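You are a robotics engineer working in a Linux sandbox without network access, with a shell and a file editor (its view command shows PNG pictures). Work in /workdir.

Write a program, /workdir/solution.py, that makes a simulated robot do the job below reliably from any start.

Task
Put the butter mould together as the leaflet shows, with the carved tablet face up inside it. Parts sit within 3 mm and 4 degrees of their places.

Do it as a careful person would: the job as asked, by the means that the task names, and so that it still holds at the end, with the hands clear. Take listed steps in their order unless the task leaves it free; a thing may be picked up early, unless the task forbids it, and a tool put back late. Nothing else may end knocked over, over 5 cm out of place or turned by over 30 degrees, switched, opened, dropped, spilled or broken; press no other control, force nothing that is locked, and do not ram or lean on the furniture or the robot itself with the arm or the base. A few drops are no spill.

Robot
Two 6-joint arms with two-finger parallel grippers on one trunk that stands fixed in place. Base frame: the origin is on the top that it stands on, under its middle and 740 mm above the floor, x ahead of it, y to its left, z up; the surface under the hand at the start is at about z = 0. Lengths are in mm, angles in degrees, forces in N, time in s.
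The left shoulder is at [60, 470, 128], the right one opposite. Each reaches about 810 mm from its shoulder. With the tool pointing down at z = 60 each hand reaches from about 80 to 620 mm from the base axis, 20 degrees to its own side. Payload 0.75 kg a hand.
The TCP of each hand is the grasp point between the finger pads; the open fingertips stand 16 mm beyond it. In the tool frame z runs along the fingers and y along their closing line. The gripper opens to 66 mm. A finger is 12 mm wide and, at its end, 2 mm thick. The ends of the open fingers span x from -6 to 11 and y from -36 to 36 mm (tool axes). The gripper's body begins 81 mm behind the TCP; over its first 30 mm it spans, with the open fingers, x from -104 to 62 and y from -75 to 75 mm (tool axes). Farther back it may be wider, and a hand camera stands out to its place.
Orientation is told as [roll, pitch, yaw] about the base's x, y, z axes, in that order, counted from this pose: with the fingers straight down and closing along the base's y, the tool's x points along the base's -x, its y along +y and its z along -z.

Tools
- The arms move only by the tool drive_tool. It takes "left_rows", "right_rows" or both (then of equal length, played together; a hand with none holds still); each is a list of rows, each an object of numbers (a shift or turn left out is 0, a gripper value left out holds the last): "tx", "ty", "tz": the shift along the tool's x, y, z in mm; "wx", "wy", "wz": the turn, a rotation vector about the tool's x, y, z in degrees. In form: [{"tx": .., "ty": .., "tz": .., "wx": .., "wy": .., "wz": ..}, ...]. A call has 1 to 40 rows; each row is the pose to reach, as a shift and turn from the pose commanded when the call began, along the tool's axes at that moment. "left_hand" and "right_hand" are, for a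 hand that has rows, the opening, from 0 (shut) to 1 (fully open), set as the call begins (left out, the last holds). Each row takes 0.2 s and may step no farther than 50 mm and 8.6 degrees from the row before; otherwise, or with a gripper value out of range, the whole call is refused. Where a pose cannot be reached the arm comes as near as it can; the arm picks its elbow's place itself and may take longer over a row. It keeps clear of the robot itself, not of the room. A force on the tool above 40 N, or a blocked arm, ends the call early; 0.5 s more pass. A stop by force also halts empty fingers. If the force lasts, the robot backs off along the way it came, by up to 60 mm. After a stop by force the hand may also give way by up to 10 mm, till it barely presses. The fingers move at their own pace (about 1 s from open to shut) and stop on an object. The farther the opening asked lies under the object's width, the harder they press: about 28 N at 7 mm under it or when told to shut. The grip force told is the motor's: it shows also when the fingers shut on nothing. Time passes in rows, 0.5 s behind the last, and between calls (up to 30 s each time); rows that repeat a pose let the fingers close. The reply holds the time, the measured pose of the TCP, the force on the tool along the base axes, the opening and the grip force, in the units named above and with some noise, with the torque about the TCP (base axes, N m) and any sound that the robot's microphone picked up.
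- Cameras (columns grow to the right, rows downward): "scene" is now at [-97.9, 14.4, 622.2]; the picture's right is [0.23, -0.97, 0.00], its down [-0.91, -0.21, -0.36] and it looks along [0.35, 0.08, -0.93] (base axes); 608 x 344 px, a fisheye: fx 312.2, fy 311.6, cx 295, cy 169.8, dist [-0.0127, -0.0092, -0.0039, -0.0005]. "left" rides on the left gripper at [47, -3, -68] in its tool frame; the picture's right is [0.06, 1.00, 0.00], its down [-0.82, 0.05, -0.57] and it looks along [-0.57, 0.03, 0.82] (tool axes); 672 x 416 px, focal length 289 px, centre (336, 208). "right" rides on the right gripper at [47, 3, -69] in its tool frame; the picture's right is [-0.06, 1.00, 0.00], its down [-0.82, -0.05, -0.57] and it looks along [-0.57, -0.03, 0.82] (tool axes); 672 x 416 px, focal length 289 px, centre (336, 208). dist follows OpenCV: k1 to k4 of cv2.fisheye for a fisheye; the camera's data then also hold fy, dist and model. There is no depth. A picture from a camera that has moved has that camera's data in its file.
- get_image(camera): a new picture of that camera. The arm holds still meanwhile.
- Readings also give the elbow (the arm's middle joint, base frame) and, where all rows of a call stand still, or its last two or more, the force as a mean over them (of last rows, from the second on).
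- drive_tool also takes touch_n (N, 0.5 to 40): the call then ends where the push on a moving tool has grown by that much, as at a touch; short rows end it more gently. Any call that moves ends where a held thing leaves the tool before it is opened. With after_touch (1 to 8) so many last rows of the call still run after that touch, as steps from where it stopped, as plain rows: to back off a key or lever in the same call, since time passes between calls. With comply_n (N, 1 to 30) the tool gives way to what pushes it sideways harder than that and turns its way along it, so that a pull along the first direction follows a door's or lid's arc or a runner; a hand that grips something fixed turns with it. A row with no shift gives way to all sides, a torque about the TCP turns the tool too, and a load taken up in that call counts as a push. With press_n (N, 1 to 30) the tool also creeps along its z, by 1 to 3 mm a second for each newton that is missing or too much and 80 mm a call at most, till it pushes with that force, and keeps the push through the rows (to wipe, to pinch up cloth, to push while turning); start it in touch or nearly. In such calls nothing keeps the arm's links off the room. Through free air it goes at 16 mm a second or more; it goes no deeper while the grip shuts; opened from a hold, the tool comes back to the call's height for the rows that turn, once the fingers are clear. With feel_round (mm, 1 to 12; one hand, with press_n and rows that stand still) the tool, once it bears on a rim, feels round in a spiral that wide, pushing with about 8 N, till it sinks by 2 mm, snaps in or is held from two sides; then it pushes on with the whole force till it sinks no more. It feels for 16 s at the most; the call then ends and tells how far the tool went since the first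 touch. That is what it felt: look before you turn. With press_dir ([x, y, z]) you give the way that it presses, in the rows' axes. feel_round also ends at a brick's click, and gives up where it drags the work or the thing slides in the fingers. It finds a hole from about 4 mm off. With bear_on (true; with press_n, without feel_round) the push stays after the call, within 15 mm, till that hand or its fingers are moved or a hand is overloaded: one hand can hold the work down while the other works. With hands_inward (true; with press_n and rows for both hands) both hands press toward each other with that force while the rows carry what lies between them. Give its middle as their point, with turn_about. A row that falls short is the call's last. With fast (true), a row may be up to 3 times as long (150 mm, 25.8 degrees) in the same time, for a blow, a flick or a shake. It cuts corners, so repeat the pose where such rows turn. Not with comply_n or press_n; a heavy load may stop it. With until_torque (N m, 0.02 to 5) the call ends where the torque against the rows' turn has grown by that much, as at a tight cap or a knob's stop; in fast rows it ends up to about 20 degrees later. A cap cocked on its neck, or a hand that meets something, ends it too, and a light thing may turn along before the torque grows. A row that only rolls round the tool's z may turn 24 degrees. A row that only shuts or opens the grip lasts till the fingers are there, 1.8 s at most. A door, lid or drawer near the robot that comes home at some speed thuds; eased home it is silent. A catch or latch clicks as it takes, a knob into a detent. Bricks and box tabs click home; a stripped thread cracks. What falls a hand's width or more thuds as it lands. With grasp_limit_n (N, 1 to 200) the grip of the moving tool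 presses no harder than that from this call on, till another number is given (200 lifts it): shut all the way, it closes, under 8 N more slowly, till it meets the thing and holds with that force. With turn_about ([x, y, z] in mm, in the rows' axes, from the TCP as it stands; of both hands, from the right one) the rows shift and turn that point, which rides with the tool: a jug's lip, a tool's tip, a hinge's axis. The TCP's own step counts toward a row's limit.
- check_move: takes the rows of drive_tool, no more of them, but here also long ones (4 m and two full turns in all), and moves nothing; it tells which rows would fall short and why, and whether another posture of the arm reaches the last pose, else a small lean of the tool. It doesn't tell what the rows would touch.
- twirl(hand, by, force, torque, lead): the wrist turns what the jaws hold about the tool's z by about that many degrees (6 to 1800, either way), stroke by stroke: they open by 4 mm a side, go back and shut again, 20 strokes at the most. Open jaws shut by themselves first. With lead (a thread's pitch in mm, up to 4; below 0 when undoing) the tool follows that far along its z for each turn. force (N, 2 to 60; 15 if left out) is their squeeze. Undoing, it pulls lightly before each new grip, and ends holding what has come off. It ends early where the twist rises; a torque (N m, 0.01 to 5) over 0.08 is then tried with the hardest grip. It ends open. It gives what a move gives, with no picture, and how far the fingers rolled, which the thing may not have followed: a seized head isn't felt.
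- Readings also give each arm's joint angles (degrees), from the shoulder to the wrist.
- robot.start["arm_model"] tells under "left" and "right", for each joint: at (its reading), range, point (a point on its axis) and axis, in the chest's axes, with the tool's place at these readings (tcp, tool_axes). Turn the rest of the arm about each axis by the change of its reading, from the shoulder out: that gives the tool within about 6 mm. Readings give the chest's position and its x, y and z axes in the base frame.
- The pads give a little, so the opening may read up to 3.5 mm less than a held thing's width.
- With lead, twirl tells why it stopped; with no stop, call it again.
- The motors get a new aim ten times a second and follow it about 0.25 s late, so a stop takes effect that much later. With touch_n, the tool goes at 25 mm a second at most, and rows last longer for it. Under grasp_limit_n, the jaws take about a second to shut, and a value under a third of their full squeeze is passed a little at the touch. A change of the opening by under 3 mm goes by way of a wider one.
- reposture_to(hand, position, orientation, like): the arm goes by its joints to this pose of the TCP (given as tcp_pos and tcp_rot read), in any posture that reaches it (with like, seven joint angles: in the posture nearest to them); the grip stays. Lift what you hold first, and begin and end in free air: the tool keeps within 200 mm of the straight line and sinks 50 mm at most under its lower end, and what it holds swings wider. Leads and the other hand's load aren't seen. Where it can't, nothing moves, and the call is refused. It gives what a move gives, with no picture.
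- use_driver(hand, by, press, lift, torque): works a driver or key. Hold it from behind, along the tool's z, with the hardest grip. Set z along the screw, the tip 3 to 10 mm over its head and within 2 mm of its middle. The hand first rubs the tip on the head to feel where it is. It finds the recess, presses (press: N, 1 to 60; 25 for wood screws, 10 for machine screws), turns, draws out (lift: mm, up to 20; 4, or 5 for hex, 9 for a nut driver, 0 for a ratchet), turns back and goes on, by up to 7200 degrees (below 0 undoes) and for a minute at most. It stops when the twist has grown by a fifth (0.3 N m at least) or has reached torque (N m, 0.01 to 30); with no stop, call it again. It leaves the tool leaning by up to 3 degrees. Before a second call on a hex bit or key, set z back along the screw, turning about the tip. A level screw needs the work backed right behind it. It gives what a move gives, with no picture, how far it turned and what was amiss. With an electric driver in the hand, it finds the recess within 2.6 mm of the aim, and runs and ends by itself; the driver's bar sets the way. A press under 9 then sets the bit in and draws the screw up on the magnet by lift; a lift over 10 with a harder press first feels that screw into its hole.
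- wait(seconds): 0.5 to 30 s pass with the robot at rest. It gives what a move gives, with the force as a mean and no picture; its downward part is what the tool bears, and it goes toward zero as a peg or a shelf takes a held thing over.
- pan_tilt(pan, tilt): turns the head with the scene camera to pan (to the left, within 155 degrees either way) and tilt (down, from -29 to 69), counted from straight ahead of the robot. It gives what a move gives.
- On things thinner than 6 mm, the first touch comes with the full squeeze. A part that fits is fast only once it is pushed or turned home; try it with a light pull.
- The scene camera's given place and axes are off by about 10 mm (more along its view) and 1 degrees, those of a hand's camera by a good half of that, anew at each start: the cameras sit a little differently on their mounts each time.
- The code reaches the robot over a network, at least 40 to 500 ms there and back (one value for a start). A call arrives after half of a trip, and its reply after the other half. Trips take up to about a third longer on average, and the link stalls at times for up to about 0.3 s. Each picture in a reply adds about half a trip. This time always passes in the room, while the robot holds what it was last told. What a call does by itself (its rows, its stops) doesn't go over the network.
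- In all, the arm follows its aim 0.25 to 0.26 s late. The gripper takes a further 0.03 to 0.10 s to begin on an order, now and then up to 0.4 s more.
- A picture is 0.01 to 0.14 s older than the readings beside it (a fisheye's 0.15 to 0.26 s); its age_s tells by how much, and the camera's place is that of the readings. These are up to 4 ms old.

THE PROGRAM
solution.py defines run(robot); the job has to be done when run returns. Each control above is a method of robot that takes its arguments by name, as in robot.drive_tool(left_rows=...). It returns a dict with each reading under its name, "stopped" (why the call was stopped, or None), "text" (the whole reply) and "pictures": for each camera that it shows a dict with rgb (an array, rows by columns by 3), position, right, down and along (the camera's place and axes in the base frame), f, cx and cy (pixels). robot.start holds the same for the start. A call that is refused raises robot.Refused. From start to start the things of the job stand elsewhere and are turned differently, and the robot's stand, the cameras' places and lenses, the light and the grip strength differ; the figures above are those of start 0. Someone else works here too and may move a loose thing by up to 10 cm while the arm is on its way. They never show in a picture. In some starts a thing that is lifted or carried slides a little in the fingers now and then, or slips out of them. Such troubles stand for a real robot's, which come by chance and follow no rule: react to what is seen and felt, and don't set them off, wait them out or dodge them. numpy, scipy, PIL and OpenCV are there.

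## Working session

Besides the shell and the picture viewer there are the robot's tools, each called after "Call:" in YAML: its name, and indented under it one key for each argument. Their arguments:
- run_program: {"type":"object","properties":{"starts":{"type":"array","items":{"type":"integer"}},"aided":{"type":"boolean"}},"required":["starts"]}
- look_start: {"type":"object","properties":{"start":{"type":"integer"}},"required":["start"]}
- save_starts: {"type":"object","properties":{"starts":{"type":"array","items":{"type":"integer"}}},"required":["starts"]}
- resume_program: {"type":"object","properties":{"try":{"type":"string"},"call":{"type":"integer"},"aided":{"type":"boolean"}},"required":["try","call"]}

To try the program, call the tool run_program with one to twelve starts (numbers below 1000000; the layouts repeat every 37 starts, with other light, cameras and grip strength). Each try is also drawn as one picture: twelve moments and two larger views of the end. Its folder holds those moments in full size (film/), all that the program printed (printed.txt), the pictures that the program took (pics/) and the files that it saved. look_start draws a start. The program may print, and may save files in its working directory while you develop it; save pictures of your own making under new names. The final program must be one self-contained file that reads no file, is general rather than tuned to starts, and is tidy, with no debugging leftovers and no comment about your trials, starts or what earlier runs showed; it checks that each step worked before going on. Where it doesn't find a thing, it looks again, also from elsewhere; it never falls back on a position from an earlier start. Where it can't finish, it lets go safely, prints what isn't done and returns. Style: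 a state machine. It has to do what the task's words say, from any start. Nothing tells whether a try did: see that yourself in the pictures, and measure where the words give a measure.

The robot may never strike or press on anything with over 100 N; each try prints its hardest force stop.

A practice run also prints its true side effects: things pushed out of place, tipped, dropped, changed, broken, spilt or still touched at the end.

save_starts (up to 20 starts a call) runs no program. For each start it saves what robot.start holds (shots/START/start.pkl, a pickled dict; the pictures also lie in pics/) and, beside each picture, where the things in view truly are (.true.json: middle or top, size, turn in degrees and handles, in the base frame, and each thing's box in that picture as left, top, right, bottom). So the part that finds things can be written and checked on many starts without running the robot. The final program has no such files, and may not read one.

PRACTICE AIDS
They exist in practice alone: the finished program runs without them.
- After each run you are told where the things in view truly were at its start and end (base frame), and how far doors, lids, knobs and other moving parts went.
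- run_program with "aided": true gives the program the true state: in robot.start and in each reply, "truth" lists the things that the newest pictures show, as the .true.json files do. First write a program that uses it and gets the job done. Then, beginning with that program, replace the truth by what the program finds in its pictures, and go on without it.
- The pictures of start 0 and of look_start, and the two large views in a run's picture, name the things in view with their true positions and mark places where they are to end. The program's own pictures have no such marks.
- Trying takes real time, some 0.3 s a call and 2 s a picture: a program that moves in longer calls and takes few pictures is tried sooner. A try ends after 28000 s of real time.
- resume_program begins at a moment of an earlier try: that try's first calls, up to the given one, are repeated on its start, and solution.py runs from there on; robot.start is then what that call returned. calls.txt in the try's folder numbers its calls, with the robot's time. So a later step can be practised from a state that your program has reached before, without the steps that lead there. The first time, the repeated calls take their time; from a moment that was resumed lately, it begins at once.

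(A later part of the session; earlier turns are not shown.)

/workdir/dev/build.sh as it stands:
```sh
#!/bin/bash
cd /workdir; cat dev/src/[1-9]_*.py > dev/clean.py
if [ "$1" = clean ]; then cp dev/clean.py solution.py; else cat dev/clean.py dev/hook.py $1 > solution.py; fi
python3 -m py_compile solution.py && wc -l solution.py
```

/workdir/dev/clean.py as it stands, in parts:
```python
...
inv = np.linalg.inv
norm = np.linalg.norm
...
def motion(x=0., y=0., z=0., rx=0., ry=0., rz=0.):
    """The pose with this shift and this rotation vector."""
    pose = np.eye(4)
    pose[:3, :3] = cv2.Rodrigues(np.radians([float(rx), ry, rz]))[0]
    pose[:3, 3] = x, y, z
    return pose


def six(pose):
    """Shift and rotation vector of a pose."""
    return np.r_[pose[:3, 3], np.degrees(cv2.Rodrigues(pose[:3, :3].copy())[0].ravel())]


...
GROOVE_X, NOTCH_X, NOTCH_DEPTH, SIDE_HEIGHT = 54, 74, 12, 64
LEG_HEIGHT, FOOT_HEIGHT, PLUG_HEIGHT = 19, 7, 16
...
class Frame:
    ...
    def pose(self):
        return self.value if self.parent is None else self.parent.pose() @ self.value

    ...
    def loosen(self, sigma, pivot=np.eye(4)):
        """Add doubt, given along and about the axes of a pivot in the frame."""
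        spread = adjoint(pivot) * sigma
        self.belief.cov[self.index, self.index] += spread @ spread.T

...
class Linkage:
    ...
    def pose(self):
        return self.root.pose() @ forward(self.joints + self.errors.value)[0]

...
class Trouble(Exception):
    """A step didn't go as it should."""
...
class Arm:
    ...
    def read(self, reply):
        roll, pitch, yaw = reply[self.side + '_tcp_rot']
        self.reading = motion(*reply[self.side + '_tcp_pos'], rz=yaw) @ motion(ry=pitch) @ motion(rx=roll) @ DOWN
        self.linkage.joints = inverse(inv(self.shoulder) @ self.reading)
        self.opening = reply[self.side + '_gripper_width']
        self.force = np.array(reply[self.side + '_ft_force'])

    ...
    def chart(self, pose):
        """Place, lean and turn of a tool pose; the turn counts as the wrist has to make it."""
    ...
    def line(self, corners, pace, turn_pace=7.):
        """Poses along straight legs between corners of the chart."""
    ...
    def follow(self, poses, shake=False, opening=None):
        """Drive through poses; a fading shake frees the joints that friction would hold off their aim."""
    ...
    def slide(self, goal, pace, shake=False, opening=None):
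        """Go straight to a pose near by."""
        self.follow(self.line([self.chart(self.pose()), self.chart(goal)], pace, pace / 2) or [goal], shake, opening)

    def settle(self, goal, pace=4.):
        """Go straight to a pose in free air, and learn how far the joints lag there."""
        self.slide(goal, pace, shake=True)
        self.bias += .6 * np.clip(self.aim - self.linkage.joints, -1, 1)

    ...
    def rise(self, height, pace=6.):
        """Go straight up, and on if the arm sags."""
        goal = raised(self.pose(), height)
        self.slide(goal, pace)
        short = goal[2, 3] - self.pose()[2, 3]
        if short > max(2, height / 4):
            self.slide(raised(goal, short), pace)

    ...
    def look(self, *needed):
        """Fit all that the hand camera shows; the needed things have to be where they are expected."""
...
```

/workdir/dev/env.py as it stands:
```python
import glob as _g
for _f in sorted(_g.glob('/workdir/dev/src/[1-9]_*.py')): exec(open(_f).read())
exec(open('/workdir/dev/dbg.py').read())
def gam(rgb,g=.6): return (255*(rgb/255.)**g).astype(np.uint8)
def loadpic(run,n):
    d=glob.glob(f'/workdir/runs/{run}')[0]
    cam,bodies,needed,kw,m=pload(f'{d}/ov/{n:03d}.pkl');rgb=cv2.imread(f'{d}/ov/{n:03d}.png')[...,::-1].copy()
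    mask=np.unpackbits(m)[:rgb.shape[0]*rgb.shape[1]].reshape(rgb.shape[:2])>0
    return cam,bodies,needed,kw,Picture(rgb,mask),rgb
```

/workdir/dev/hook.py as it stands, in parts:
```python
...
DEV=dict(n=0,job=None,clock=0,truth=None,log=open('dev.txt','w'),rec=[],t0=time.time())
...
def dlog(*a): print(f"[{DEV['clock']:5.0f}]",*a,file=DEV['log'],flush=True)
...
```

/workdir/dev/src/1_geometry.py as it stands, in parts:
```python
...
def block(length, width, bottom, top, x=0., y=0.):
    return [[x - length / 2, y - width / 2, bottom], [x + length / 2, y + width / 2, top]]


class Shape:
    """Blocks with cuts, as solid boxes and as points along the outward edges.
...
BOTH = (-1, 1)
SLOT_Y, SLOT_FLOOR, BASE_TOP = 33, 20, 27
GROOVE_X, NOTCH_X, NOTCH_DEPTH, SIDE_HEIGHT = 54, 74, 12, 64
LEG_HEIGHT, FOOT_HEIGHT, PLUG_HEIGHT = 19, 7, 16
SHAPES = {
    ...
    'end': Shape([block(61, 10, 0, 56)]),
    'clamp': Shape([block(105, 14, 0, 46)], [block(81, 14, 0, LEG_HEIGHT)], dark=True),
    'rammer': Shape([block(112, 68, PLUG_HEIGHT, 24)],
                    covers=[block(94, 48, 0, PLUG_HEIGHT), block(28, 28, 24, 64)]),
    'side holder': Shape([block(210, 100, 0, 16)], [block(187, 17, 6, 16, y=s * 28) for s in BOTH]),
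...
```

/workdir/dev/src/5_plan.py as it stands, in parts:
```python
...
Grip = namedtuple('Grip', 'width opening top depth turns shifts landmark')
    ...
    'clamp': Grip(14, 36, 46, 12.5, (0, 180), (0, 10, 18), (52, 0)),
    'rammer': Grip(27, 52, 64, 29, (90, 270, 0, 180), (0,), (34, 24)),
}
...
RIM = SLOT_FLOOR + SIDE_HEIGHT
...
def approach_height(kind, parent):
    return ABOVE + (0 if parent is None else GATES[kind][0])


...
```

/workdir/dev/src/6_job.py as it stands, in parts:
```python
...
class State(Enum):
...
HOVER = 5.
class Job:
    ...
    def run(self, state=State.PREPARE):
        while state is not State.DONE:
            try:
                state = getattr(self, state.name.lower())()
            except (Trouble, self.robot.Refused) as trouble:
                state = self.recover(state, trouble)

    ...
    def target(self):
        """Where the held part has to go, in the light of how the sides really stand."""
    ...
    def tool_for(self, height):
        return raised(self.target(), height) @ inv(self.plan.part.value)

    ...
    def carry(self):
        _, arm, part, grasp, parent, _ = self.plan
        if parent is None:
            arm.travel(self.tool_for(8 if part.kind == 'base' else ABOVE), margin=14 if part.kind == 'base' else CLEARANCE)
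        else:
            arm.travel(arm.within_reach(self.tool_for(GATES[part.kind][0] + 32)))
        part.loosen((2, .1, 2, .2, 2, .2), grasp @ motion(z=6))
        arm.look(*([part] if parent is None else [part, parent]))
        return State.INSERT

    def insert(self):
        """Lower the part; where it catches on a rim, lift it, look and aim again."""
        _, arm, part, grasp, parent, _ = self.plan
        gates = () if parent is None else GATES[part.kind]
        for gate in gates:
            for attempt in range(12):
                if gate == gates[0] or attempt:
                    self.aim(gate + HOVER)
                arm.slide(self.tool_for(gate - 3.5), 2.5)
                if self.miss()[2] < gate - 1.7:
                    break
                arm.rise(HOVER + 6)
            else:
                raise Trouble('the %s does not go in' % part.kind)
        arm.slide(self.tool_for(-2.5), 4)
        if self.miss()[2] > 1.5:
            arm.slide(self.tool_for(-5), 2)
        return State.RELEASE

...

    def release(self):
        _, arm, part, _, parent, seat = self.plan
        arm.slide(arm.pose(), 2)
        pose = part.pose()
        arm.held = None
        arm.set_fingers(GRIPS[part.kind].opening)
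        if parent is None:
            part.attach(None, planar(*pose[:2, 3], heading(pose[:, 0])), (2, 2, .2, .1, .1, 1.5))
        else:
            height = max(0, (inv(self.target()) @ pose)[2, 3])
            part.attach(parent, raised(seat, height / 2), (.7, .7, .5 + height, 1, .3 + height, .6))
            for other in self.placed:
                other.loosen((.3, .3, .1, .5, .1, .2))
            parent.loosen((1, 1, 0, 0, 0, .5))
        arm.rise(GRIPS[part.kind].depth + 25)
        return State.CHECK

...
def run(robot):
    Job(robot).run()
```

View /workdir/pics/a.png

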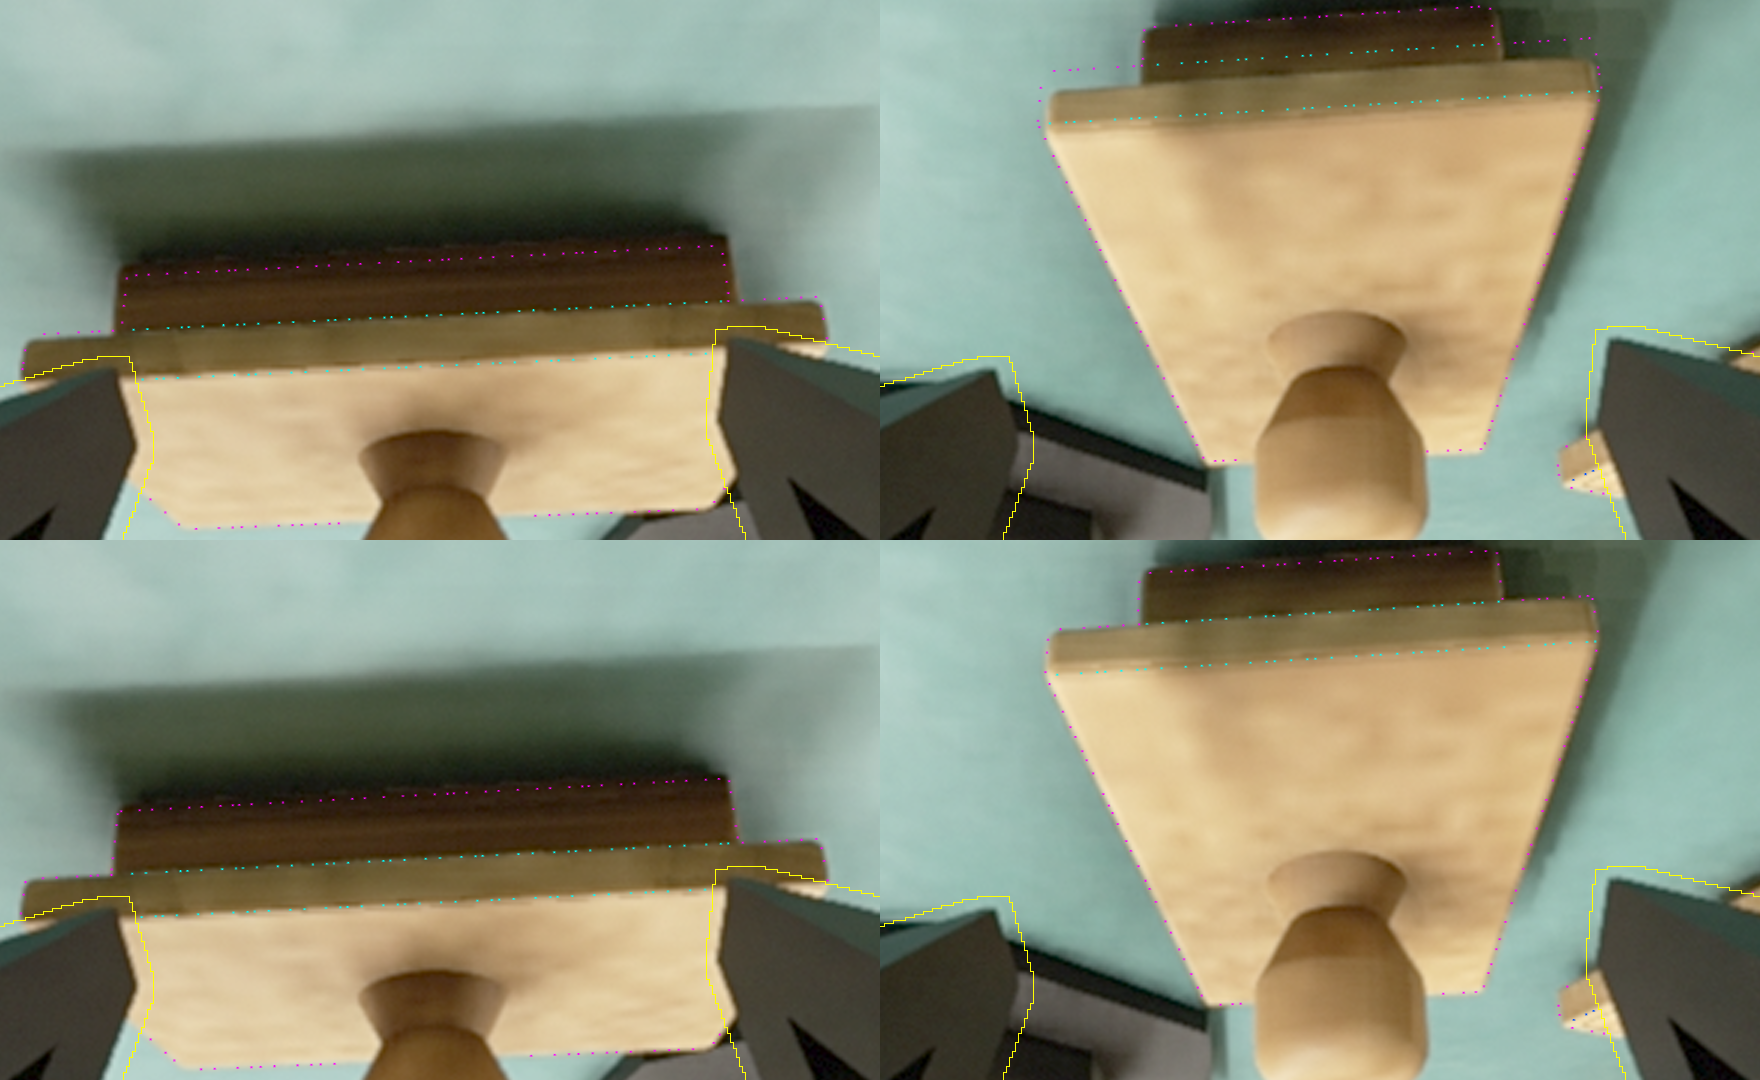

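```bash
cd /workdir; python3 - <<'E'
p='dev/src/1_geometry.py';s=open(p).read()
s=s.replace("SLOT_Y, SLOT_FLOOR, BASE_TOP = 33, 20, 27","SLOT_Y, SLOT_FLOOR, BASE_TOP = 33, 19, 27")
s=s.replace("LEG_HEIGHT, FOOT_HEIGHT, PLUG_HEIGHT = 19, 7, 16","LEG_HEIGHT, FOOT_HEIGHT, PLUG_HEIGHT = 18.5, 7, 18")
s=s.replace("Shape([block(105, 14, 0, 46)], [block(81, 14","Shape([block(105, 14, 0, 45.5)], [block(83, 14")
s=s.replace("""Shape([block(112, 68, PLUG_HEIGHT, 24)],
                    covers=[block(94, 48, 0, PLUG_HEIGHT), block(28, 28, 24, 64)]),""","""Shape([block(112, 68, PLUG_HEIGHT, 25), block(96, 50, 0, PLUG_HEIGHT)], covers=[block(28, 28, 25, 64)]),""")
open(p,'w').write(s)
E
cat > dev/t.py <<'E'
exec(open('/workdir/dev/env.py').read())
R=pickle.load(open('runs/010_start1/rec.pkl','rb'))
for r in R[20:75]:
    print(r['side'][0],r['state'][:5],f"n{len(r['cmd']):2d}",'mv',(r['q']-r['q0'])[[0,1,2,4]].round(1),'cmd-q',(r['cmd'][-1]-r['q']).round(2),'tr',r['trend'].astype(int),'F',r['force'].round())
print(R[60]['q'])
E
python3 dev/t.py
```

```text
l relea n 2 mv [ 0. -0.  0. -0.] cmd-q [-0.23 -0.31 -0.23 -0.38 -0.01  0.2 ] tr [-1  1  1 -1 -1  1] F [ 2. -0.  8.]
l relea n 2 mv [-0.1  0.  -0.   0. ] cmd-q [-0.12 -0.33 -0.21 -0.28 -0.05  0.08] tr [-1  1  1 -1 -1  1] F [0. 1. 3.]
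l relea n 1 mv [0. 0. 0. 0.] cmd-q [-0.12 -0.33 -0.21 -0.28 -0.05  0.08] tr [-1  1  1 -1 -1  1] F [1. 0. 5.]
l relea n 7 mv [-0.1 -1.8 -3.2  5.6] cmd-q [-0.09 -2.82 -0.42 -0.02 -0.02  0.08] tr [-1 -1 -1 -1  1  1] F [ 1.  1. -3.]
l check n 4 mv [-5.1 -6.   0.1  5.1] cmd-q [-0.13 -2.5  -0.12  0.01 -0.03 -0.14] tr [-1 -1  1  1 -1 -1] F [ 2. -6.  1.]
l inspe n19 mv [101.9 -42.3  26.   17.2] cmd-q [-0.01  0.53 -1.15  0.18 -0.28  0.28] tr [ 1  1 -1  1 -1  1] F [-2. -1. -1.]
r inspe n21 mv [ 56.1  11.1   9.1 -21.2] cmd-q [ 0.22 -0.01  0.12 -0.14 -0.17  0.38] tr [ 1  1  1  1 -1  1] F [1. 1. 2.]
r grasp n 6 mv [ -6.2   2.4  15.4 -15.7] cmd-q [-0.04  0.09 -0.    0.06 -0.13 -0.17] tr [-1  1  1 -1 -1 -1] F [0. 1. 2.]
r grasp n14 mv [ 0.1  2.7  1.9 -4.4] cmd-q [ 0.08 -0.01 -0.08  0.31 -0.09  0.23] tr [ 0  1  1  0 -1  0] F [-0. -1.  0.]
r grasp n14 mv [ 0.2  1.6 -2.2  2.6] cmd-q [ 0.02 -0.16 -0.45  0.02 -0.01  0.21] tr [ 0  1 -1  0  1  0] F [-1. -0.  0.]
r grasp n14 mv [-0.2  2.7  2.7 -6. ] cmd-q [ 0.13 -0.27 -0.16 -0.06  0.22  0.19] tr [ 0  1  1  0 -1  0] F [1. 0. 0.]
r grasp n 2 mv [ 0.2 -0.   0.   0.2] cmd-q [-0.11 -0.23 -0.2   0.29  0.07 -0.28] tr [ 0  1  1  0 -1  0] F [0. 0. 3.]
r grasp n 1 mv [0. 0. 0. 0.] cmd-q [-0.11 -0.23 -0.2   0.29  0.07 -0.28] tr [ 0  1  1  0 -1  0] F [-0.  0.  3.]
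r grasp n 6 mv [ 0.  -3.4 -2.2  6. ] cmd-q [ 0.06 -1.52 -0.76  0.    0.22  0.22] tr [ 0 -1 -1  0  1  0] F [-0. -0. -2.]
r carry n21 mv [ 48.4  36.4 -61.5  25.2] cmd-q [ 0.06 -0.27 -0.05 -0.08 -0.31 -0.32] tr [ 1  1  1  1 -1 -1] F [0. 1. 1.]
r inser n15 mv [-1.4  0.7  3.8 -4.8] cmd-q [-0.05 -0.47 -0.28  0.    0.06  0.04] tr [ 0  1  1  0 -1  0] F [0. 1. 1.]
r inser n 3 mv [-0.  -0.3 -1.2  1.9] cmd-q [ 0.02 -2.71 -0.72  0.02  0.23  0.02] tr [ 0 -1 -1  0  1  0] F [ 0.  0. -3.]
r inser n14 mv [-0.3  0.6  0.3 -1.3] cmd-q [-0.04 -0.53 -0.14  0.14  0.01 -0.13] tr [ 0  1  1  0 -1  0] F [0. 1. 1.]
r inser n 5 mv [ 0.   0.4  0.4 -0.6] cmd-q [-0.18 -0.33  0.04  0.1  -0.47 -0.11] tr [ 0  1  1  0 -1 -1] F [-0.  0.  0.]
r inser n 3 mv [-0.  -0.7 -1.7  2.7] cmd-q [ 0.03 -2.59 -0.47  0.09 -0.09 -0.16] tr [ 0 -1 -1  0  1 -1] F [ 1.  4. -1.]
r inser n14 mv [-0.1  0.2  1.2 -1.9] cmd-q [-0.01 -0.41 -0.28  0.16  0.06  0.05] tr [ 0  1  1  0 -1  0] F [-0. -0.  0.]
r inser n 5 mv [ 0.   0.4  0.5 -0.9] cmd-q [-0.06 -0.19 -0.04  0.25 -0.24  0.21] tr [ 0  1  1  0 -1  0] F [-0.  1.  6.]
r inser n 3 mv [-0.  -0.6 -1.5  2.5] cmd-q [ 0.04 -2.68 -0.69 -0.06  0.14  0.14] tr [ 0 -1 -1  0  1  0] F [ 0.  1. -2.]
r inser n14 mv [-0.1  0.4  1.1 -1.5] cmd-q [ 0.11 -0.57 -0.33 -0.09  0.11  0.08] tr [ 0  1  1  0 -1  0] F [0. 1. 1.]
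r inser n 4 mv [-0.2  0.5 -0.1 -0.2] cmd-q [-0.23 -0.29 -0.11  0.2  -0.33 -0.46] tr [-1  1  1  1 -1 -1] F [-1. -1.  1.]
r inser n 3 mv [-0.1 -0.6 -1.3  2.2] cmd-q [-0.04 -2.66 -0.94  0.1   0.47 -0.06] tr [-1 -1 -1  1  1 -1] F [-0. -1. -3.]
r inser n14 mv [ 0.1  0.1  1.  -1.4] cmd-q [-0.03 -0.31 -0.53  0.06  0.17  0.09] tr [ 0  1  1  0 -1  0] F [-1. -2.  0.]
r inser n 5 mv [ 0.   0.7 -0.  -0.5] cmd-q [-0.38 -0.31 -0.03  0.34 -0.37 -0.29] tr [-1  1  1  1 -1  0] F [-0. -2.  5.]
r inser n 3 mv [-0.1 -0.6 -1.6  2.5] cmd-q [-0.09 -2.53 -0.82  0.15  0.15  0.04] tr [-1 -1 -1  1  1  0] F [ 1.  2. -1.]
r inser n14 mv [-0.2  0.4  1.  -1.6] cmd-q [ 0.08 -0.61 -0.12  0.03  0.    0.27] tr [ 0  1  1  0 -1  0] F [0. 0. 1.]
r inser n 5 mv [ 0.1  0.2  0.5 -0.8] cmd-q [-0.01 -0.35  0.28  0.15 -0.54  0.08] tr [ 0  1  1  0 -1  0] F [-0.  0.  6.]
r inser n 3 mv [ 0.  -0.4 -1.6  2.6] cmd-q [ 0.05 -2.88 -0.62  0.02  0.04  0.31] tr [ 0 -1 -1  0  1  0] F [-0. -1. -4.]
r inser n14 mv [-0.1 -0.1  1.4 -1.9] cmd-q [ 0.07 -2.43 -0.27 -0.1   0.01 -0.07] tr [ 0 -1  1  0 -1  0] F [ 1.  3. -1.]
r inser n 6 mv [-0.2  0.4  0.3 -0.8] cmd-q [-0.2   0.06 -0.11  0.39 -0.2  -0.59] tr [-1  1  1  1 -1 -1] F [-1. -1.  6.]
r inser n 3 mv [-0.1 -0.4 -1.6  2.4] cmd-q [-0.05 -2.81 -0.71  0.06  0.16 -0.1 ] tr [-1 -1 -1  1  1 -1] F [ 0.  1. -2.]
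r inser n14 mv [ 0.2  0.4  1.1 -1.3] cmd-q [-0.1  -0.53 -0.37  0.2  -0.06  0.01] tr [ 0  1  1  0 -1  0] F [-1. -1. -1.]
r inser n 3 mv [-0.  -0.5 -1.2  1.7] cmd-q [ 0.01 -2.59 -0.86  0.01  0.38  0.08] tr [ 0 -1 -1  0  1  0] F [ 0.  1. -3.]
r inser n14 mv [-0.2  0.4  1.  -1.8] cmd-q [-0.07 -0.5  -0.4   0.02  0.16 -0.07] tr [ 0  1  1  0 -1  0] F [1. 2. 1.]
r inser n 5 mv [ 0.   0.3  0.2 -0.5] cmd-q [-0.17 -0.3   0.07 -0.02 -0.5  -0.16] tr [ 0  1  1  0 -1 -1] F [-1.  0.  5.]
r inser n 3 mv [-0.  -0.8 -1.3  2.2] cmd-q [-0.04 -2.51 -1.07 -0.    0.46 -0.21] tr [ 0 -1 -1  0  1 -1] F [-1. -0. -2.]
r inser n14 mv [-0.2  0.5  0.9 -1.5] cmd-q [ 0.07 -0.58 -0.27 -0.02  0.11  0.21] tr [ 0  1  1  0 -1  0] F [-1. -2. -1.]
r inser n 3 mv [-0.  -0.5 -1.1  1.8] cmd-q [ 0.05 -2.65 -0.93 -0.02  0.39  0.14] tr [ 0 -1 -1  0  1  0] F [ 1. -0. -4.]
r inser n14 mv [ 0.1  0.4  0.9 -1.6] cmd-q [ 0.06 -0.61  0.03 -0.06 -0.15  0.06] tr [ 0  1  1  0 -1  0] F [1. 0. 0.]
r inser n 5 mv [ 0.   0.1  0.9 -1.2] cmd-q [ 0.05 -0.26  0.1  -0.06 -0.34 -0.14] tr [ 0  1  1  0 -1  0] F [0. 0. 6.]
r inser n 3 mv [ 0.  -0.9 -1.   2. ] cmd-q [ 0.04 -2.5  -1.12  0.03  0.47  0.07] tr [ 0 -1 -1  0  1  0] F [-0. -0. -3.]
r inser n14 mv [ 0.   0.6  0.6 -1.2] cmd-q [ 0.02 -0.54 -0.29  0.25  0.11  0.08] tr [ 0  1  1  0 -1  0] F [-1. -2. -1.]
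r inser n 3 mv [-0.  -0.6 -0.9  1.7] cmd-q [ 0.07 -2.57 -1.02 -0.02  0.49  0.16] tr [ 0 -1 -1  0  1  0] F [-0. -1. -2.]
r inser n14 mv [-0.3  0.8  0.5 -1.2] cmd-q [ 0.09 -0.52 -0.31  0.08  0.11 -0.06] tr [ 0  1  1  0 -1  0] F [-1. -2.  0.]
r inser n 5 mv [ 0.   0.2  0.6 -1.2] cmd-q [ 0.07 -0.16 -0.24  0.05  0.07 -0.17] tr [ 0  1  1  0 -1 -1] F [0. 3. 6.]
r inser n 3 mv [ 0.  -0.4 -1.7  2.6] cmd-q [ 0.06 -2.9  -0.56  0.05  0.08  0.3 ] tr [ 0 -1 -1  0  1  1] F [ 0. -1. -2.]
r inser n14 mv [ 0.1  0.3  0.8 -1.2] cmd-q [-0.02 -0.57 -0.07  0.19 -0.06  0.03] tr [ 0  1  1  0 -1  0] F [ 1.  0. -0.]
r inser n 3 mv [-0.  -0.6 -0.8  1.6] cmd-q [ 0.04 -2.5  -1.09  0.01  0.49  0.17] tr [ 0 -1 -1  0  1  0] F [-1. -1. -2.]
r inser n14 mv [-0.4  0.7  0.9 -1.3] cmd-q [ 0.06 -0.37 -0.39  0.06  0.03  0.06] tr [ 0  1  1  0 -1  0] F [-0. -2. -0.]
r inser n 5 mv [-0.   0.4  0.1 -0.6] cmd-q [ 0.05 -0.11  0.06  0.1  -0.54 -0.27] tr [ 0  1  1  0 -1 -1] F [-0. -2.  5.]
r inser n 3 mv [ 0.  -0.4 -1.6  2.6] cmd-q [ 0.03 -2.81 -0.76  0.09  0.03 -0.05] tr [ 0 -1 -1  0  1  1] F [-0. -0. -3.]
[70.78 36.45 69.54  1.67 78.56 69.48]
```

```bash
cd /workdir; python3 - <<'E'
p='dev/src/5_plan.py';s=open(p).read()
a=s.index("GATES = ");b=s.index("ORDER = ")
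s=s[:a]+'''# How a part enters its seat: it leans on one corner of its underside, which goes down well inside
# the opening and then slides out to the walls. Given are the height over the seat at which the part
# first meets anything, the height of the opening's rim, that corner, how far inside it goes down,
# and the lean about the part's length and width.
Entry = namedtuple('Entry', 'top rim corner inset lean')
ENTRIES = {
    'tablet': Entry(FOOT_HEIGHT, FOOT_HEIGHT, (35, 15, 0), (2.5, 2.5), (5, 2.5)),
    'side': Entry(19, BASE_TOP - SLOT_FLOOR, (92, 7, 0), (2.5, 2.5), (6, 1)),
    'end': Entry(RIM - BASE_TOP, RIM - BASE_TOP, (30.5, 5, 0), (1.5, 2), (7, 3)),
    'clamp': Entry(NOTCH_DEPTH + LEG_HEIGHT, NOTCH_DEPTH, (40, 7, LEG_HEIGHT), (0, 2), (6, 1)),
    'rammer': Entry(PLUG_HEIGHT, PLUG_HEIGHT, (48, 25, 0), (1.5, 1.5), (3, 2)),
}
'''+s[b:]
s=s.replace("GATES[kind][0]","ENTRIES[kind].top").replace("'rammer': Grip(27, 52, 64, 29, (90, 270, 0, 180), (0,), (34, 24))","'rammer': Grip(27, 52, 64, 27, (90, 270, 0, 180), (0,), (34, 25))")
open(p,'w').write(s)
p='dev/src/6_job.py';s=open(p).read()
s=s.replace("GATES[part.kind][0] + 32","ENTRIES[part.kind].top + 32")
a=s.index("    def insert(self):");b=s.index("    def release(self):")
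s=s[:a]+'''    def leaning(self, height, inset, lean):
        """The tool's pose with the part's leading corner this high over its place; inset and lean are shares."""
        entry, (sx, sy) = ENTRIES[self.plan.part.kind], self.corner
        corner = np.multiply(entry.corner, [sx, sy, 1])
        shift = np.r_[-np.multiply(entry.inset, inset) * [sx, sy], height]
        turn = motion(*corner + shift, rx=-sy * entry.lean[0] * lean, ry=sx * entry.lean[1] * lean) @ motion(*-corner)
        return self.target() @ turn @ inv(self.plan.part.value)

    def insert(self):
        """Lower the part; where it catches on a rim, lift it, look and aim again."""
        _, arm, part, grasp, parent, _ = self.plan
        if parent is not None:
            for attempt in range(8):
                if self.enter():
                    break
                arm.rise(ENTRIES[part.kind].top + 12 - self.miss()[2])
            else:
                raise Trouble('the %s does not go in' % part.kind)
        arm.slide(self.tool_for(-3.5), 4)
        if self.miss()[2] > 1.5:
            arm.slide(self.tool_for(-6), 2)
        return State.RELEASE

    def enter(self):
        _, arm, part, grasp, parent, _ = self.plan
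        entry = ENTRIES[part.kind]
        outward = (arm.pose() - arm.shoulder)[:2, 3] @ self.target()[:2, :2]
        self.corner = np.where(outward < 0, -1, 1)
        if part.kind == 'side':
            self.corner[1] = 1
        self.aim(entry.top + HOVER)
        rim = entry.rim
        corners = [arm.chart(arm.pose())] + [arm.chart(self.leaning(*step)) for step in ((rim - 3.5, 1, 1), (rim - 5, -1.6, 1), (rim - 9, -.4, .2))]
        arm.follow(arm.line(corners[:2], 3))
        arm.follow(arm.line(corners[1:3], 1))
        arm.follow(arm.line(corners[2:4], 1, 1))
        part.loosen((1, .1, 1, .3, 2.5, .3), grasp @ motion(z=6))
        parent.loosen((1.5, 1.5, 0, 0, 0, .7))
        arm.look(part, parent)
        return self.miss()[2] < rim - 2.5

    def aim(self, height):
        """Hold the part this high over its target, corrected by pictures."""
        _, arm, part, grasp, parent, _ = self.plan
        for _ in range(3):
            arm.settle(self.leaning(height, 1, 1), 2.)
            part.loosen((.2, .05, .2, .1, .3, .1), grasp @ motion(z=6))
            arm.look(part, parent)
            miss = six(inv(self.leaning(height, 1, 1) @ part.value) @ part.pose())
            if norm(miss[:2]) < 1.2 and norm(miss[3:]) < 1:
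                break
            arm.rise(8)

'''+s[b:]
open(p,'w').write(s)
E
cat > dev/x1.py <<'E'
RESUME='010_start1/st/53_insert.pkl'
def experiment(job):
    DEV['state']='insert';_,arm,part,grasp,parent,_=job.plan
    parent.loosen((3,3,0,0,0,1));arm.linkage.errors.value*=1
    for i in range(5):
        ok=job.enter();dlog('ENTER',ok,job.miss().round(1),'hand',six(part.value@grasp).round(1),job.corner)
        if i<4: arm.rise(20-job.miss()[2])
    job.run(State.RELEASE)
E
dev/build.sh dev/x1.py
```

```text
1524 solution.py
```

Call:
resume_program:
  try: "010_start1"
  call: 53

```text
start 1: the program ran to its end; ended at 565 s after 219 calls; force stops 0; side effects: bm rammer is still touched; picture: runs/012_start1/film.png
truly, at the start (base frame, mm): butter mould base middle [214.0, 55.0, 14.0], turned -51.0 degrees; carved tablet middle [307.0, -358.0, 9.0], turned -112.0 degrees; grooved side middle [155.0, 311.0, 38.0], turned -95.0 degrees; end board middle [310.0, 417.0, 34.0], turned -79.0 degrees; wooden clamp middle [177.0, -126.0, 23.0], turned -88.0 degrees; grooved side middle [211.0, 306.0, 38.0], turned -95.0 degrees; end board middle [329.0, 323.0, 34.0], turned -79.0 degrees; wooden clamp middle [269.0, -173.0, 23.0], turned -104.0 degrees; butter rammer middle [187.0, -300.0, 32.0], turned -81.0 degrees; end holder middle [319.0, 370.0, 8.0], turned -79.0 degrees; side holder middle [183.0, 309.0, 8.0], turned -95.0 degrees; leaflet middle [523.0, -6.0, 133.0], turned -98.0 degrees
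truly, at the end (base frame, mm): butter mould base middle [227.0, 27.0, 14.0], turned 0.0 degrees; carved tablet middle [227.0, 28.0, 30.0], turned 0.0 degrees; grooved side middle [227.0, -6.0, 51.0], turned 0.0 degrees; end board middle [281.0, 27.0, 55.0], turned -90.0 degrees; wooden clamp middle [153.0, 28.0, 76.0], turned 0.0 degrees; grooved side middle [227.0, 60.0, 51.0], turned 180.0 degrees; end board middle [173.0, 27.0, 55.0], turned -90.0 degrees; wooden clamp middle [301.0, 26.0, 76.0], turned 180.0 degrees; butter rammer middle [224.0, 29.0, 156.0], turned 0.0 degrees; leaflet middle [523.0, -6.0, 133.0], turned -98.0 degrees; end holder middle [319.0, 370.0, 8.0], turned -79.0 degrees; side holder middle [183.0, 309.0, 8.0], turned -96.0 degrees
trouble in CARRY Missing(<<run_path>.Body object at 0x7fd92dfdbb60>) base
cpu 36 real 675
```

```bash
cd /workdir; grep -v "^\[ *[0-9]*\]     n" runs/012_start1/dev.txt | grep -v "pic " | cut -c1-170; grep "pic " runs/012_start1/dev.txt | tail -22 | cut -c1-260
```

```text
[  115] ENTER True [-0.6  0.3  1.9  0.7 -0.1 -0.4] hand [ 0.3 -0.2 -2.3 -0.3 -0.  -0.3] [-1 -1]
[  130] ENTER True [-0.5 -0.3  1.8  0.4  0.  -0. ] hand [ 0.3 -0.2 -2.3 -0.4 -0.1 -0.3] [-1 -1]
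[  145] ENTER True [-0.5 -0.1  1.9  0.5  0.   0.1] hand [ 0.4 -0.2 -2.3 -0.4 -0.2 -0.3] [-1 -1]
[  160] ENTER True [-0.4 -0.4  1.8  0.4 -0.1 -0.1] hand [ 0.4 -0.2 -2.3 -0.4 -0.3 -0.3] [-1 -1]
[  174] ENTER True [-0.1  0.2  1.9  0.3  0.3 -0.2] hand [ 0.5 -0.2 -2.3 -0.4 -0.6 -0.2] [-1 -1]
[  174] RELEASE call 91 right tablet w 49.0
[  181] CHECK call 95 right tablet w 65.9
[  183]   seated [-0.1 -0.1  1.6  0.2  0.2 -0. ]
[  183] CHOOSE call 97
[  183]   plan left side cost 1.5 grasp [-20.   0.  56.   0.  -8.   0.] at [205. 309.   6.] seat [  0.  33.  19.   0.   0. 180.]
[  183] INSPECT call 97 left side w 66.0
[  194]   plan left side cost 1.3 grasp [-19.   0.  56.   0.   0.   0.] at [209. 309.   6.] seat [  0. -33.  19.   0.   0.   0.]
[  194] GRASP call 100 left side w 66.0
[  216] CARRY call 108 left side w 13.2
[  220]   in hand [ 0.2  0.1  0.7  0.3 -0.1 -0. ] errors [-1.1  0.2  0.   3.7 -1.9  4. ]
[  220] INSERT call 110 left side w 13.2
[  242] RELEASE call 120 left side w 13.2
[  249] CHECK call 124 left side w 40.1
[  250]   seated [-0.2 -0.2 -0.2  0.3 -0.1  0.1]
[  250] CHOOSE call 126
[  250]   plan left side cost 2.5 grasp [-19.   0.  56.   0.   8.   0.] at [154. 313.   6.] seat [  0.  33.  19.   0.   0. 180.]
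[  250] INSPECT call 126 left side w 65.7
[  256]   plan left side cost 2.5 grasp [-19.   0.  56.   0.   8.   0.] at [154. 313.   6.] seat [  0.  33.  19.   0.   0. 180.]
[  256] GRASP call 128 left side w 65.7
[  272] CARRY call 135 left side w 13.1
[  277]   in hand [-0.3  0.1  0.9  0.3 -1.4  0.1] errors [-0.9  0.3 -0.   3.7 -2.   4.1]
[  277] INSERT call 137 left side w 13.1
[  318] RELEASE call 155 left side w 13.1
[  325] CHECK call 159 left side w 40.4
[  326]   seated [ 0.2  0.   0.6  0.3 -0.1 -0. ]
[  326] CHOOSE call 161
[  326]   plan left end cost 0.1 grasp [ -3.   0.  50.   0.  -0. 180.] at [328. 326.   6.] seat [ 54.   0.  27.   0.   0. -90.]
[  326] INSPECT call 161 left end w 65.9
[  331]   plan left end cost 0.1 grasp [ -3.   0.  50.   0.  -0. 180.] at [328. 326.   6.] seat [ 54.   0.  27.   0.   0. -90.]
[  331] GRASP call 163 left end w 65.9
[  347] CARRY call 170 left end w 8.9
[  351]   in hand [-0.1  0.1  1.8  0.5  0.3  0.1] errors [-0.9  0.3 -0.   3.7 -2.   4.2]
[  351] INSERT call 172 left end w 8.9
[  369] RELEASE call 179 left end w 8.9
[  376] CHECK call 183 left end w 35.7
[  377]   seated [-0.1 -0.8 -0.1 -0.2 -0.1  0.6]
[  377] CHOOSE call 185
[  377]   plan left end cost 0.4 grasp [ -2.   0.  50.  13.  -0. 180.] at [310. 421.   6.] seat [-54.   0.  27.   0.   0. -90.]
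[  377] INSPECT call 185 left end w 65.9
[  382]   plan left end cost 0.4 grasp [ -2.   0.  50.  13.  -0. 180.] at [309. 421.   6.] seat [-54.   0.  27.   0.   0. -90.]
[  382] GRASP call 187 left end w 65.9
[  397] CARRY call 194 left end w 9.3
[  402]   in hand [-1.   0.   0.8  0.5 -0.   0.1] errors [-0.9  0.2  0.1  3.7 -2.1  4.1]
[  402] INSERT call 196 left end w 9.3
[  420] RELEASE call 203 left end w 9.3
[  426] CHECK call 207 left end w 35.8
[  428]   seated [-0.4 -1.   0.2 -0.3 -0.1  0.2]
[  428] CHOOSE call 209
[  428]   plan right clamp cost 1.4 grasp [-15.   0.  50.   0.   0.   0.] at [ 178. -126.   -0.] seat [ 74.   0.  52.   0.   0. -90.]
[  428] INSPECT call 209 right clamp w 65.9
[  438]   plan right clamp cost 1.4 grasp [-15.   0.  50.   0.   0.   0.] at [ 178. -126.   -0.] seat [ 74.   0.  52.   0.   0. -90.]
[  438] GRASP call 212 right clamp w 65.9
[  453] CARRY call 219 right clamp w 13.1
[  458]   in hand [ 0.2 -0.1 -0.7  0.  -0.2 -0.1] errors [ 0.1  0.1 -0.4  0.6 -2.9  0.9]
[  458] INSERT call 221 right clamp w 13.1
[  474] RELEASE call 228 right clamp w 13.1
[  480] CHECK call 232 right clamp w 35.8
[  482]   seated [ 0.6 -0.2  0.  -0.4  0.4 -0.2]
[  482] CHOOSE call 234
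[  482]   plan right clamp cost 2.3 grasp [  -5.    0.   48.   25.   -0. -178.] at [ 270. -173.   -0.] seat [-74.   0.  52.   0.   0. -90.]
[  482] INSPECT call 234 right clamp w 65.9
[  488]   plan right clamp cost 2.2 grasp [  -5.    0.   48.   25.   -0. -178.] at [ 270. -173.   -0.] seat [-74.   0.  52.   0.   0. -90.]
[  488] GRASP call 236 right clamp w 65.9
[  504] CARRY call 243 right clamp w 12.8
[  509]   in hand [-2.5 -0.1  1.4 -0.   0.   0. ] errors [ 0.1  0.1 -0.3  0.6 -3.   0.8]
[  509] INSERT call 245 right clamp w 12.8
[  530] RELEASE call 255 right clamp w 12.8
[  537] CHECK call 259 right clamp w 36.1
[  538]   seated [-0.1 -0.1  0.   0.1 -0.1 -0. ]
[  538] CHOOSE call 261
[  538]   plan right rammer cost 1.5 grasp [ -0.  -2.  53.  -6.  -6. -90.] at [ 188. -302.    0.] seat [ 0.  0. 65.  0.  0.  0.]
[  538] INSPECT call 261 right rammer w 65.8
[  544]   plan right rammer cost 1.4 grasp [ -0.  -2.  53.  -6.  -6. -90.] at [ 189. -301.    0.] seat [ 0.  0. 65.  0.  0.  0.]
[  544] GRASP call 263 right rammer w 65.8
[  559] CARRY call 270 right rammer w 27.5
[  564] RECOVER call 272 right rammer w 27.5 Missing(<<run_path>.Body object at 0x7fd92dfdbb60>) base
[  382]   pic 35 call 187 (0.4s) base:83/0.83 sh:276/0.83 eh:226/1.00 ramm:35/0.71 clam:34/0.71 side:68/0.93 side:68/0.97 *end:102/0.92 [ 1.  -0.2 -0.2 -0.3 -0.2  0.4]
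[  388]   pic 36 call 190 (0.3s) base:39/0.92 sh:381/0.93 eh:250/1.00 *end:182/0.79 [ 0.  -0.  -0.2  0.4  0.1 -0.3]
[  402]   pic 37 call 196 (0.5s) *base:62/0.89 tabl:99/0.72 clam:12/0.92 clam:36/0.92 side:228/0.97 side:249/0.92 end:95/0.80 *end:144/0.89 [-0.9  0.4 -0.4  0.5 -0.1 -0.2] [ 0.1  0.6 -0.1  0.   0.  -0.2]
[  406]   pic 38 call 198 (0.4s) *base:79/0.90 tabl:64/0.73 clam:52/0.90 clam:22/0.86 side:294/0.94 side:207/0.87 end:98/0.82 *end:143/0.83 [-0.3 -0.1 -0.  -0.1  0.2 -0. ] [-0.   0.3  0.  -0.1 -0.1 -0. ]
[  415]   pic 39 call 202 (0.7s) *base:50/0.82 tabl:113/0.86 clam:51/0.92 side:313/0.92 side:233/0.90 end:118/0.83 *end:131/0.87 [-0.1  0.1 -0.   0.2 -0.  -0. ] [ 0.   0.1 -0.1  0.  -0.   0. ]
[  428]   pic 40 call 209 (0.5s) base:398/0.87 ramm:94/0.91 tabl:48/0.88 clam:109/0.94 clam:69/0.90 side:346/0.92 side:154/0.83 end:46/0.87 *end:76/0.91 [-1.  -1.3  0.4 -0.4 -0.   0.2]
[  438]   pic 41 call 212 (0.3s) base:251/0.88 ramm:117/0.87 clam:77/1.00 *clam:91/0.99 side:125/0.86 side:95/0.84 [ 2.1  2.5 -0.5  0.1 -0.3 -0.1]
[  444]   pic 42 call 215 (0.3s) base:221/0.67 ramm:141/0.74 clam:134/0.85 *clam:168/0.99 [-0.2  0.7  0.8 -0.1 -0.  -0.1]
[  458]   pic 43 call 221 (0.5s) *base:226/0.99 sh:148/0.99 tabl:49/0.88 *clam:210/0.93 side:112/0.96 side:247/0.94 end:23/1.00 end:70/0.94 [ 0.3 -0.1  0.5 -0.1 -0.2  0.1] [ 0.3  0.4  0.2  0.   0.1 -0.1]
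[  463]   pic 44 call 223 (0.4s) *base:229/1.00 sh:157/0.98 tabl:46/0.96 *clam:145/0.94 side:29/0.86 side:195/0.88 end:49/0.73 end:65/0.94 [ 0.1  0.  -0.   0.  -0.1 -0. ] [ 0.2  0.   0.1 -0.  -0.   0. ]
[  472]   pic 45 call 227 (0.7s) *base:247/0.93 sh:152/0.98 tabl:32/0.88 *clam:145/0.93 side:37/0.73 side:227/0.87 end:31/0.87 [-0.1  0.   0.8  0.  -0.  -0. ] [ 0.3 -0.  -0.2  0.  -0.1 -0. ]
[  482]   pic 46 call 234 (0.4s) base:292/0.92 sh:220/0.99 eh:141/0.97 tabl:19/0.63 *clam:106/0.87 side:110/0.90 side:205/0.91 end:70/0.77 [ 1.5 -0.9 -0.9 -0.5  0.3 -0.3]
[  488]   pic 47 call 236 (0.3s) base:155/0.84 ramm:116/0.84 tabl:39/0.97 *clam:130/0.98 side:21/0.76 side:119/0.98 end:32/1.00 [-1.  -0.7 -1.9 -0.1 -0.  -0.1]
[  495]   pic 48 call 239 (0.2s) base:65/0.97 ramm:158/0.87 *clam:261/1.00 [ 0.4 -0.7  0.8 -0.3 -0.2  0. ]
[  509]   pic 49 call 245 (0.4s) *base:146/0.97 tabl:72/0.88 *clam:147/0.96 clam:137/0.94 side:191/0.96 side:51/0.78 end:73/0.95 end:21/1.00 [-2.1  0.2 -1.8 -0.   0.2 -0. ] [ 1.3  1.6 -0.1 -0.   0.1 -0.1]
[  513]   pic 50 call 247 (0.2s) *base:167/0.92 ramm:15/0.47 tabl:106/0.71 *clam:147/0.98 clam:137/0.95 side:261/0.85 side:50/0.80 end:77/1.00 end:18/0.67 [-0.1  0.  -0.1  0.  -0.   0. ] [-0.  -0.2  0.  -0.2  0.  -0.1]
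[  519]   pic 51 call 250 (0.3s) *base:162/0.98 tabl:97/0.91 *clam:145/0.97 clam:123/0.95 side:253/0.85 side:44/0.82 end:78/0.96 end:22/0.91 [-0.  0.  0.  0. -0.  0.] [-0.3  0.3 -0.2  0.1  0.   0. ]
[  528]   pic 52 call 254 (0.7s) *base:191/0.96 tabl:74/0.78 *clam:203/1.00 side:300/0.90 side:19/0.63 end:28/0.93 end:51/0.69 [-1.8 -0.1 -1.9 -0.1  2.7 -0. ] [ 0.4 -0.3  0.3  0.2 -0.2  0.1]
[  538]   pic 53 call 261 (0.5s) base:179/0.83 ramm:69/0.93 tabl:24/0.92 *clam:109/0.95 clam:87/0.87 side:140/0.98 side:109/0.89 end:16/0.88 end:72/0.92 [-0.8  0.2 -0.3 -0.  -0.4  0. ]
[  544]   pic 54 call 263 (0.2s) base:53/0.66 *ramm:171/0.79 [ 2.3 -3.1  0.3 -0.2 -0.1  0. ]
[  550]   pic 55 call 266 (0.2s) *ramm:238/0.79 [ 1.1  0.1  0.9  0.2 -0.1  0.1]
[  564]   pic 56 call 272 (0.7s) sh:89/1.00 eh:92/0.95 *ramm:311/0.86 clam:30/0.80 clam:13/0.38 side:105/0.96 end:12/0.58 end:24/0.88 [0. 0. 0. 0. 0. 0.] [-0.  0.  0.  0.  0.  0.]
```

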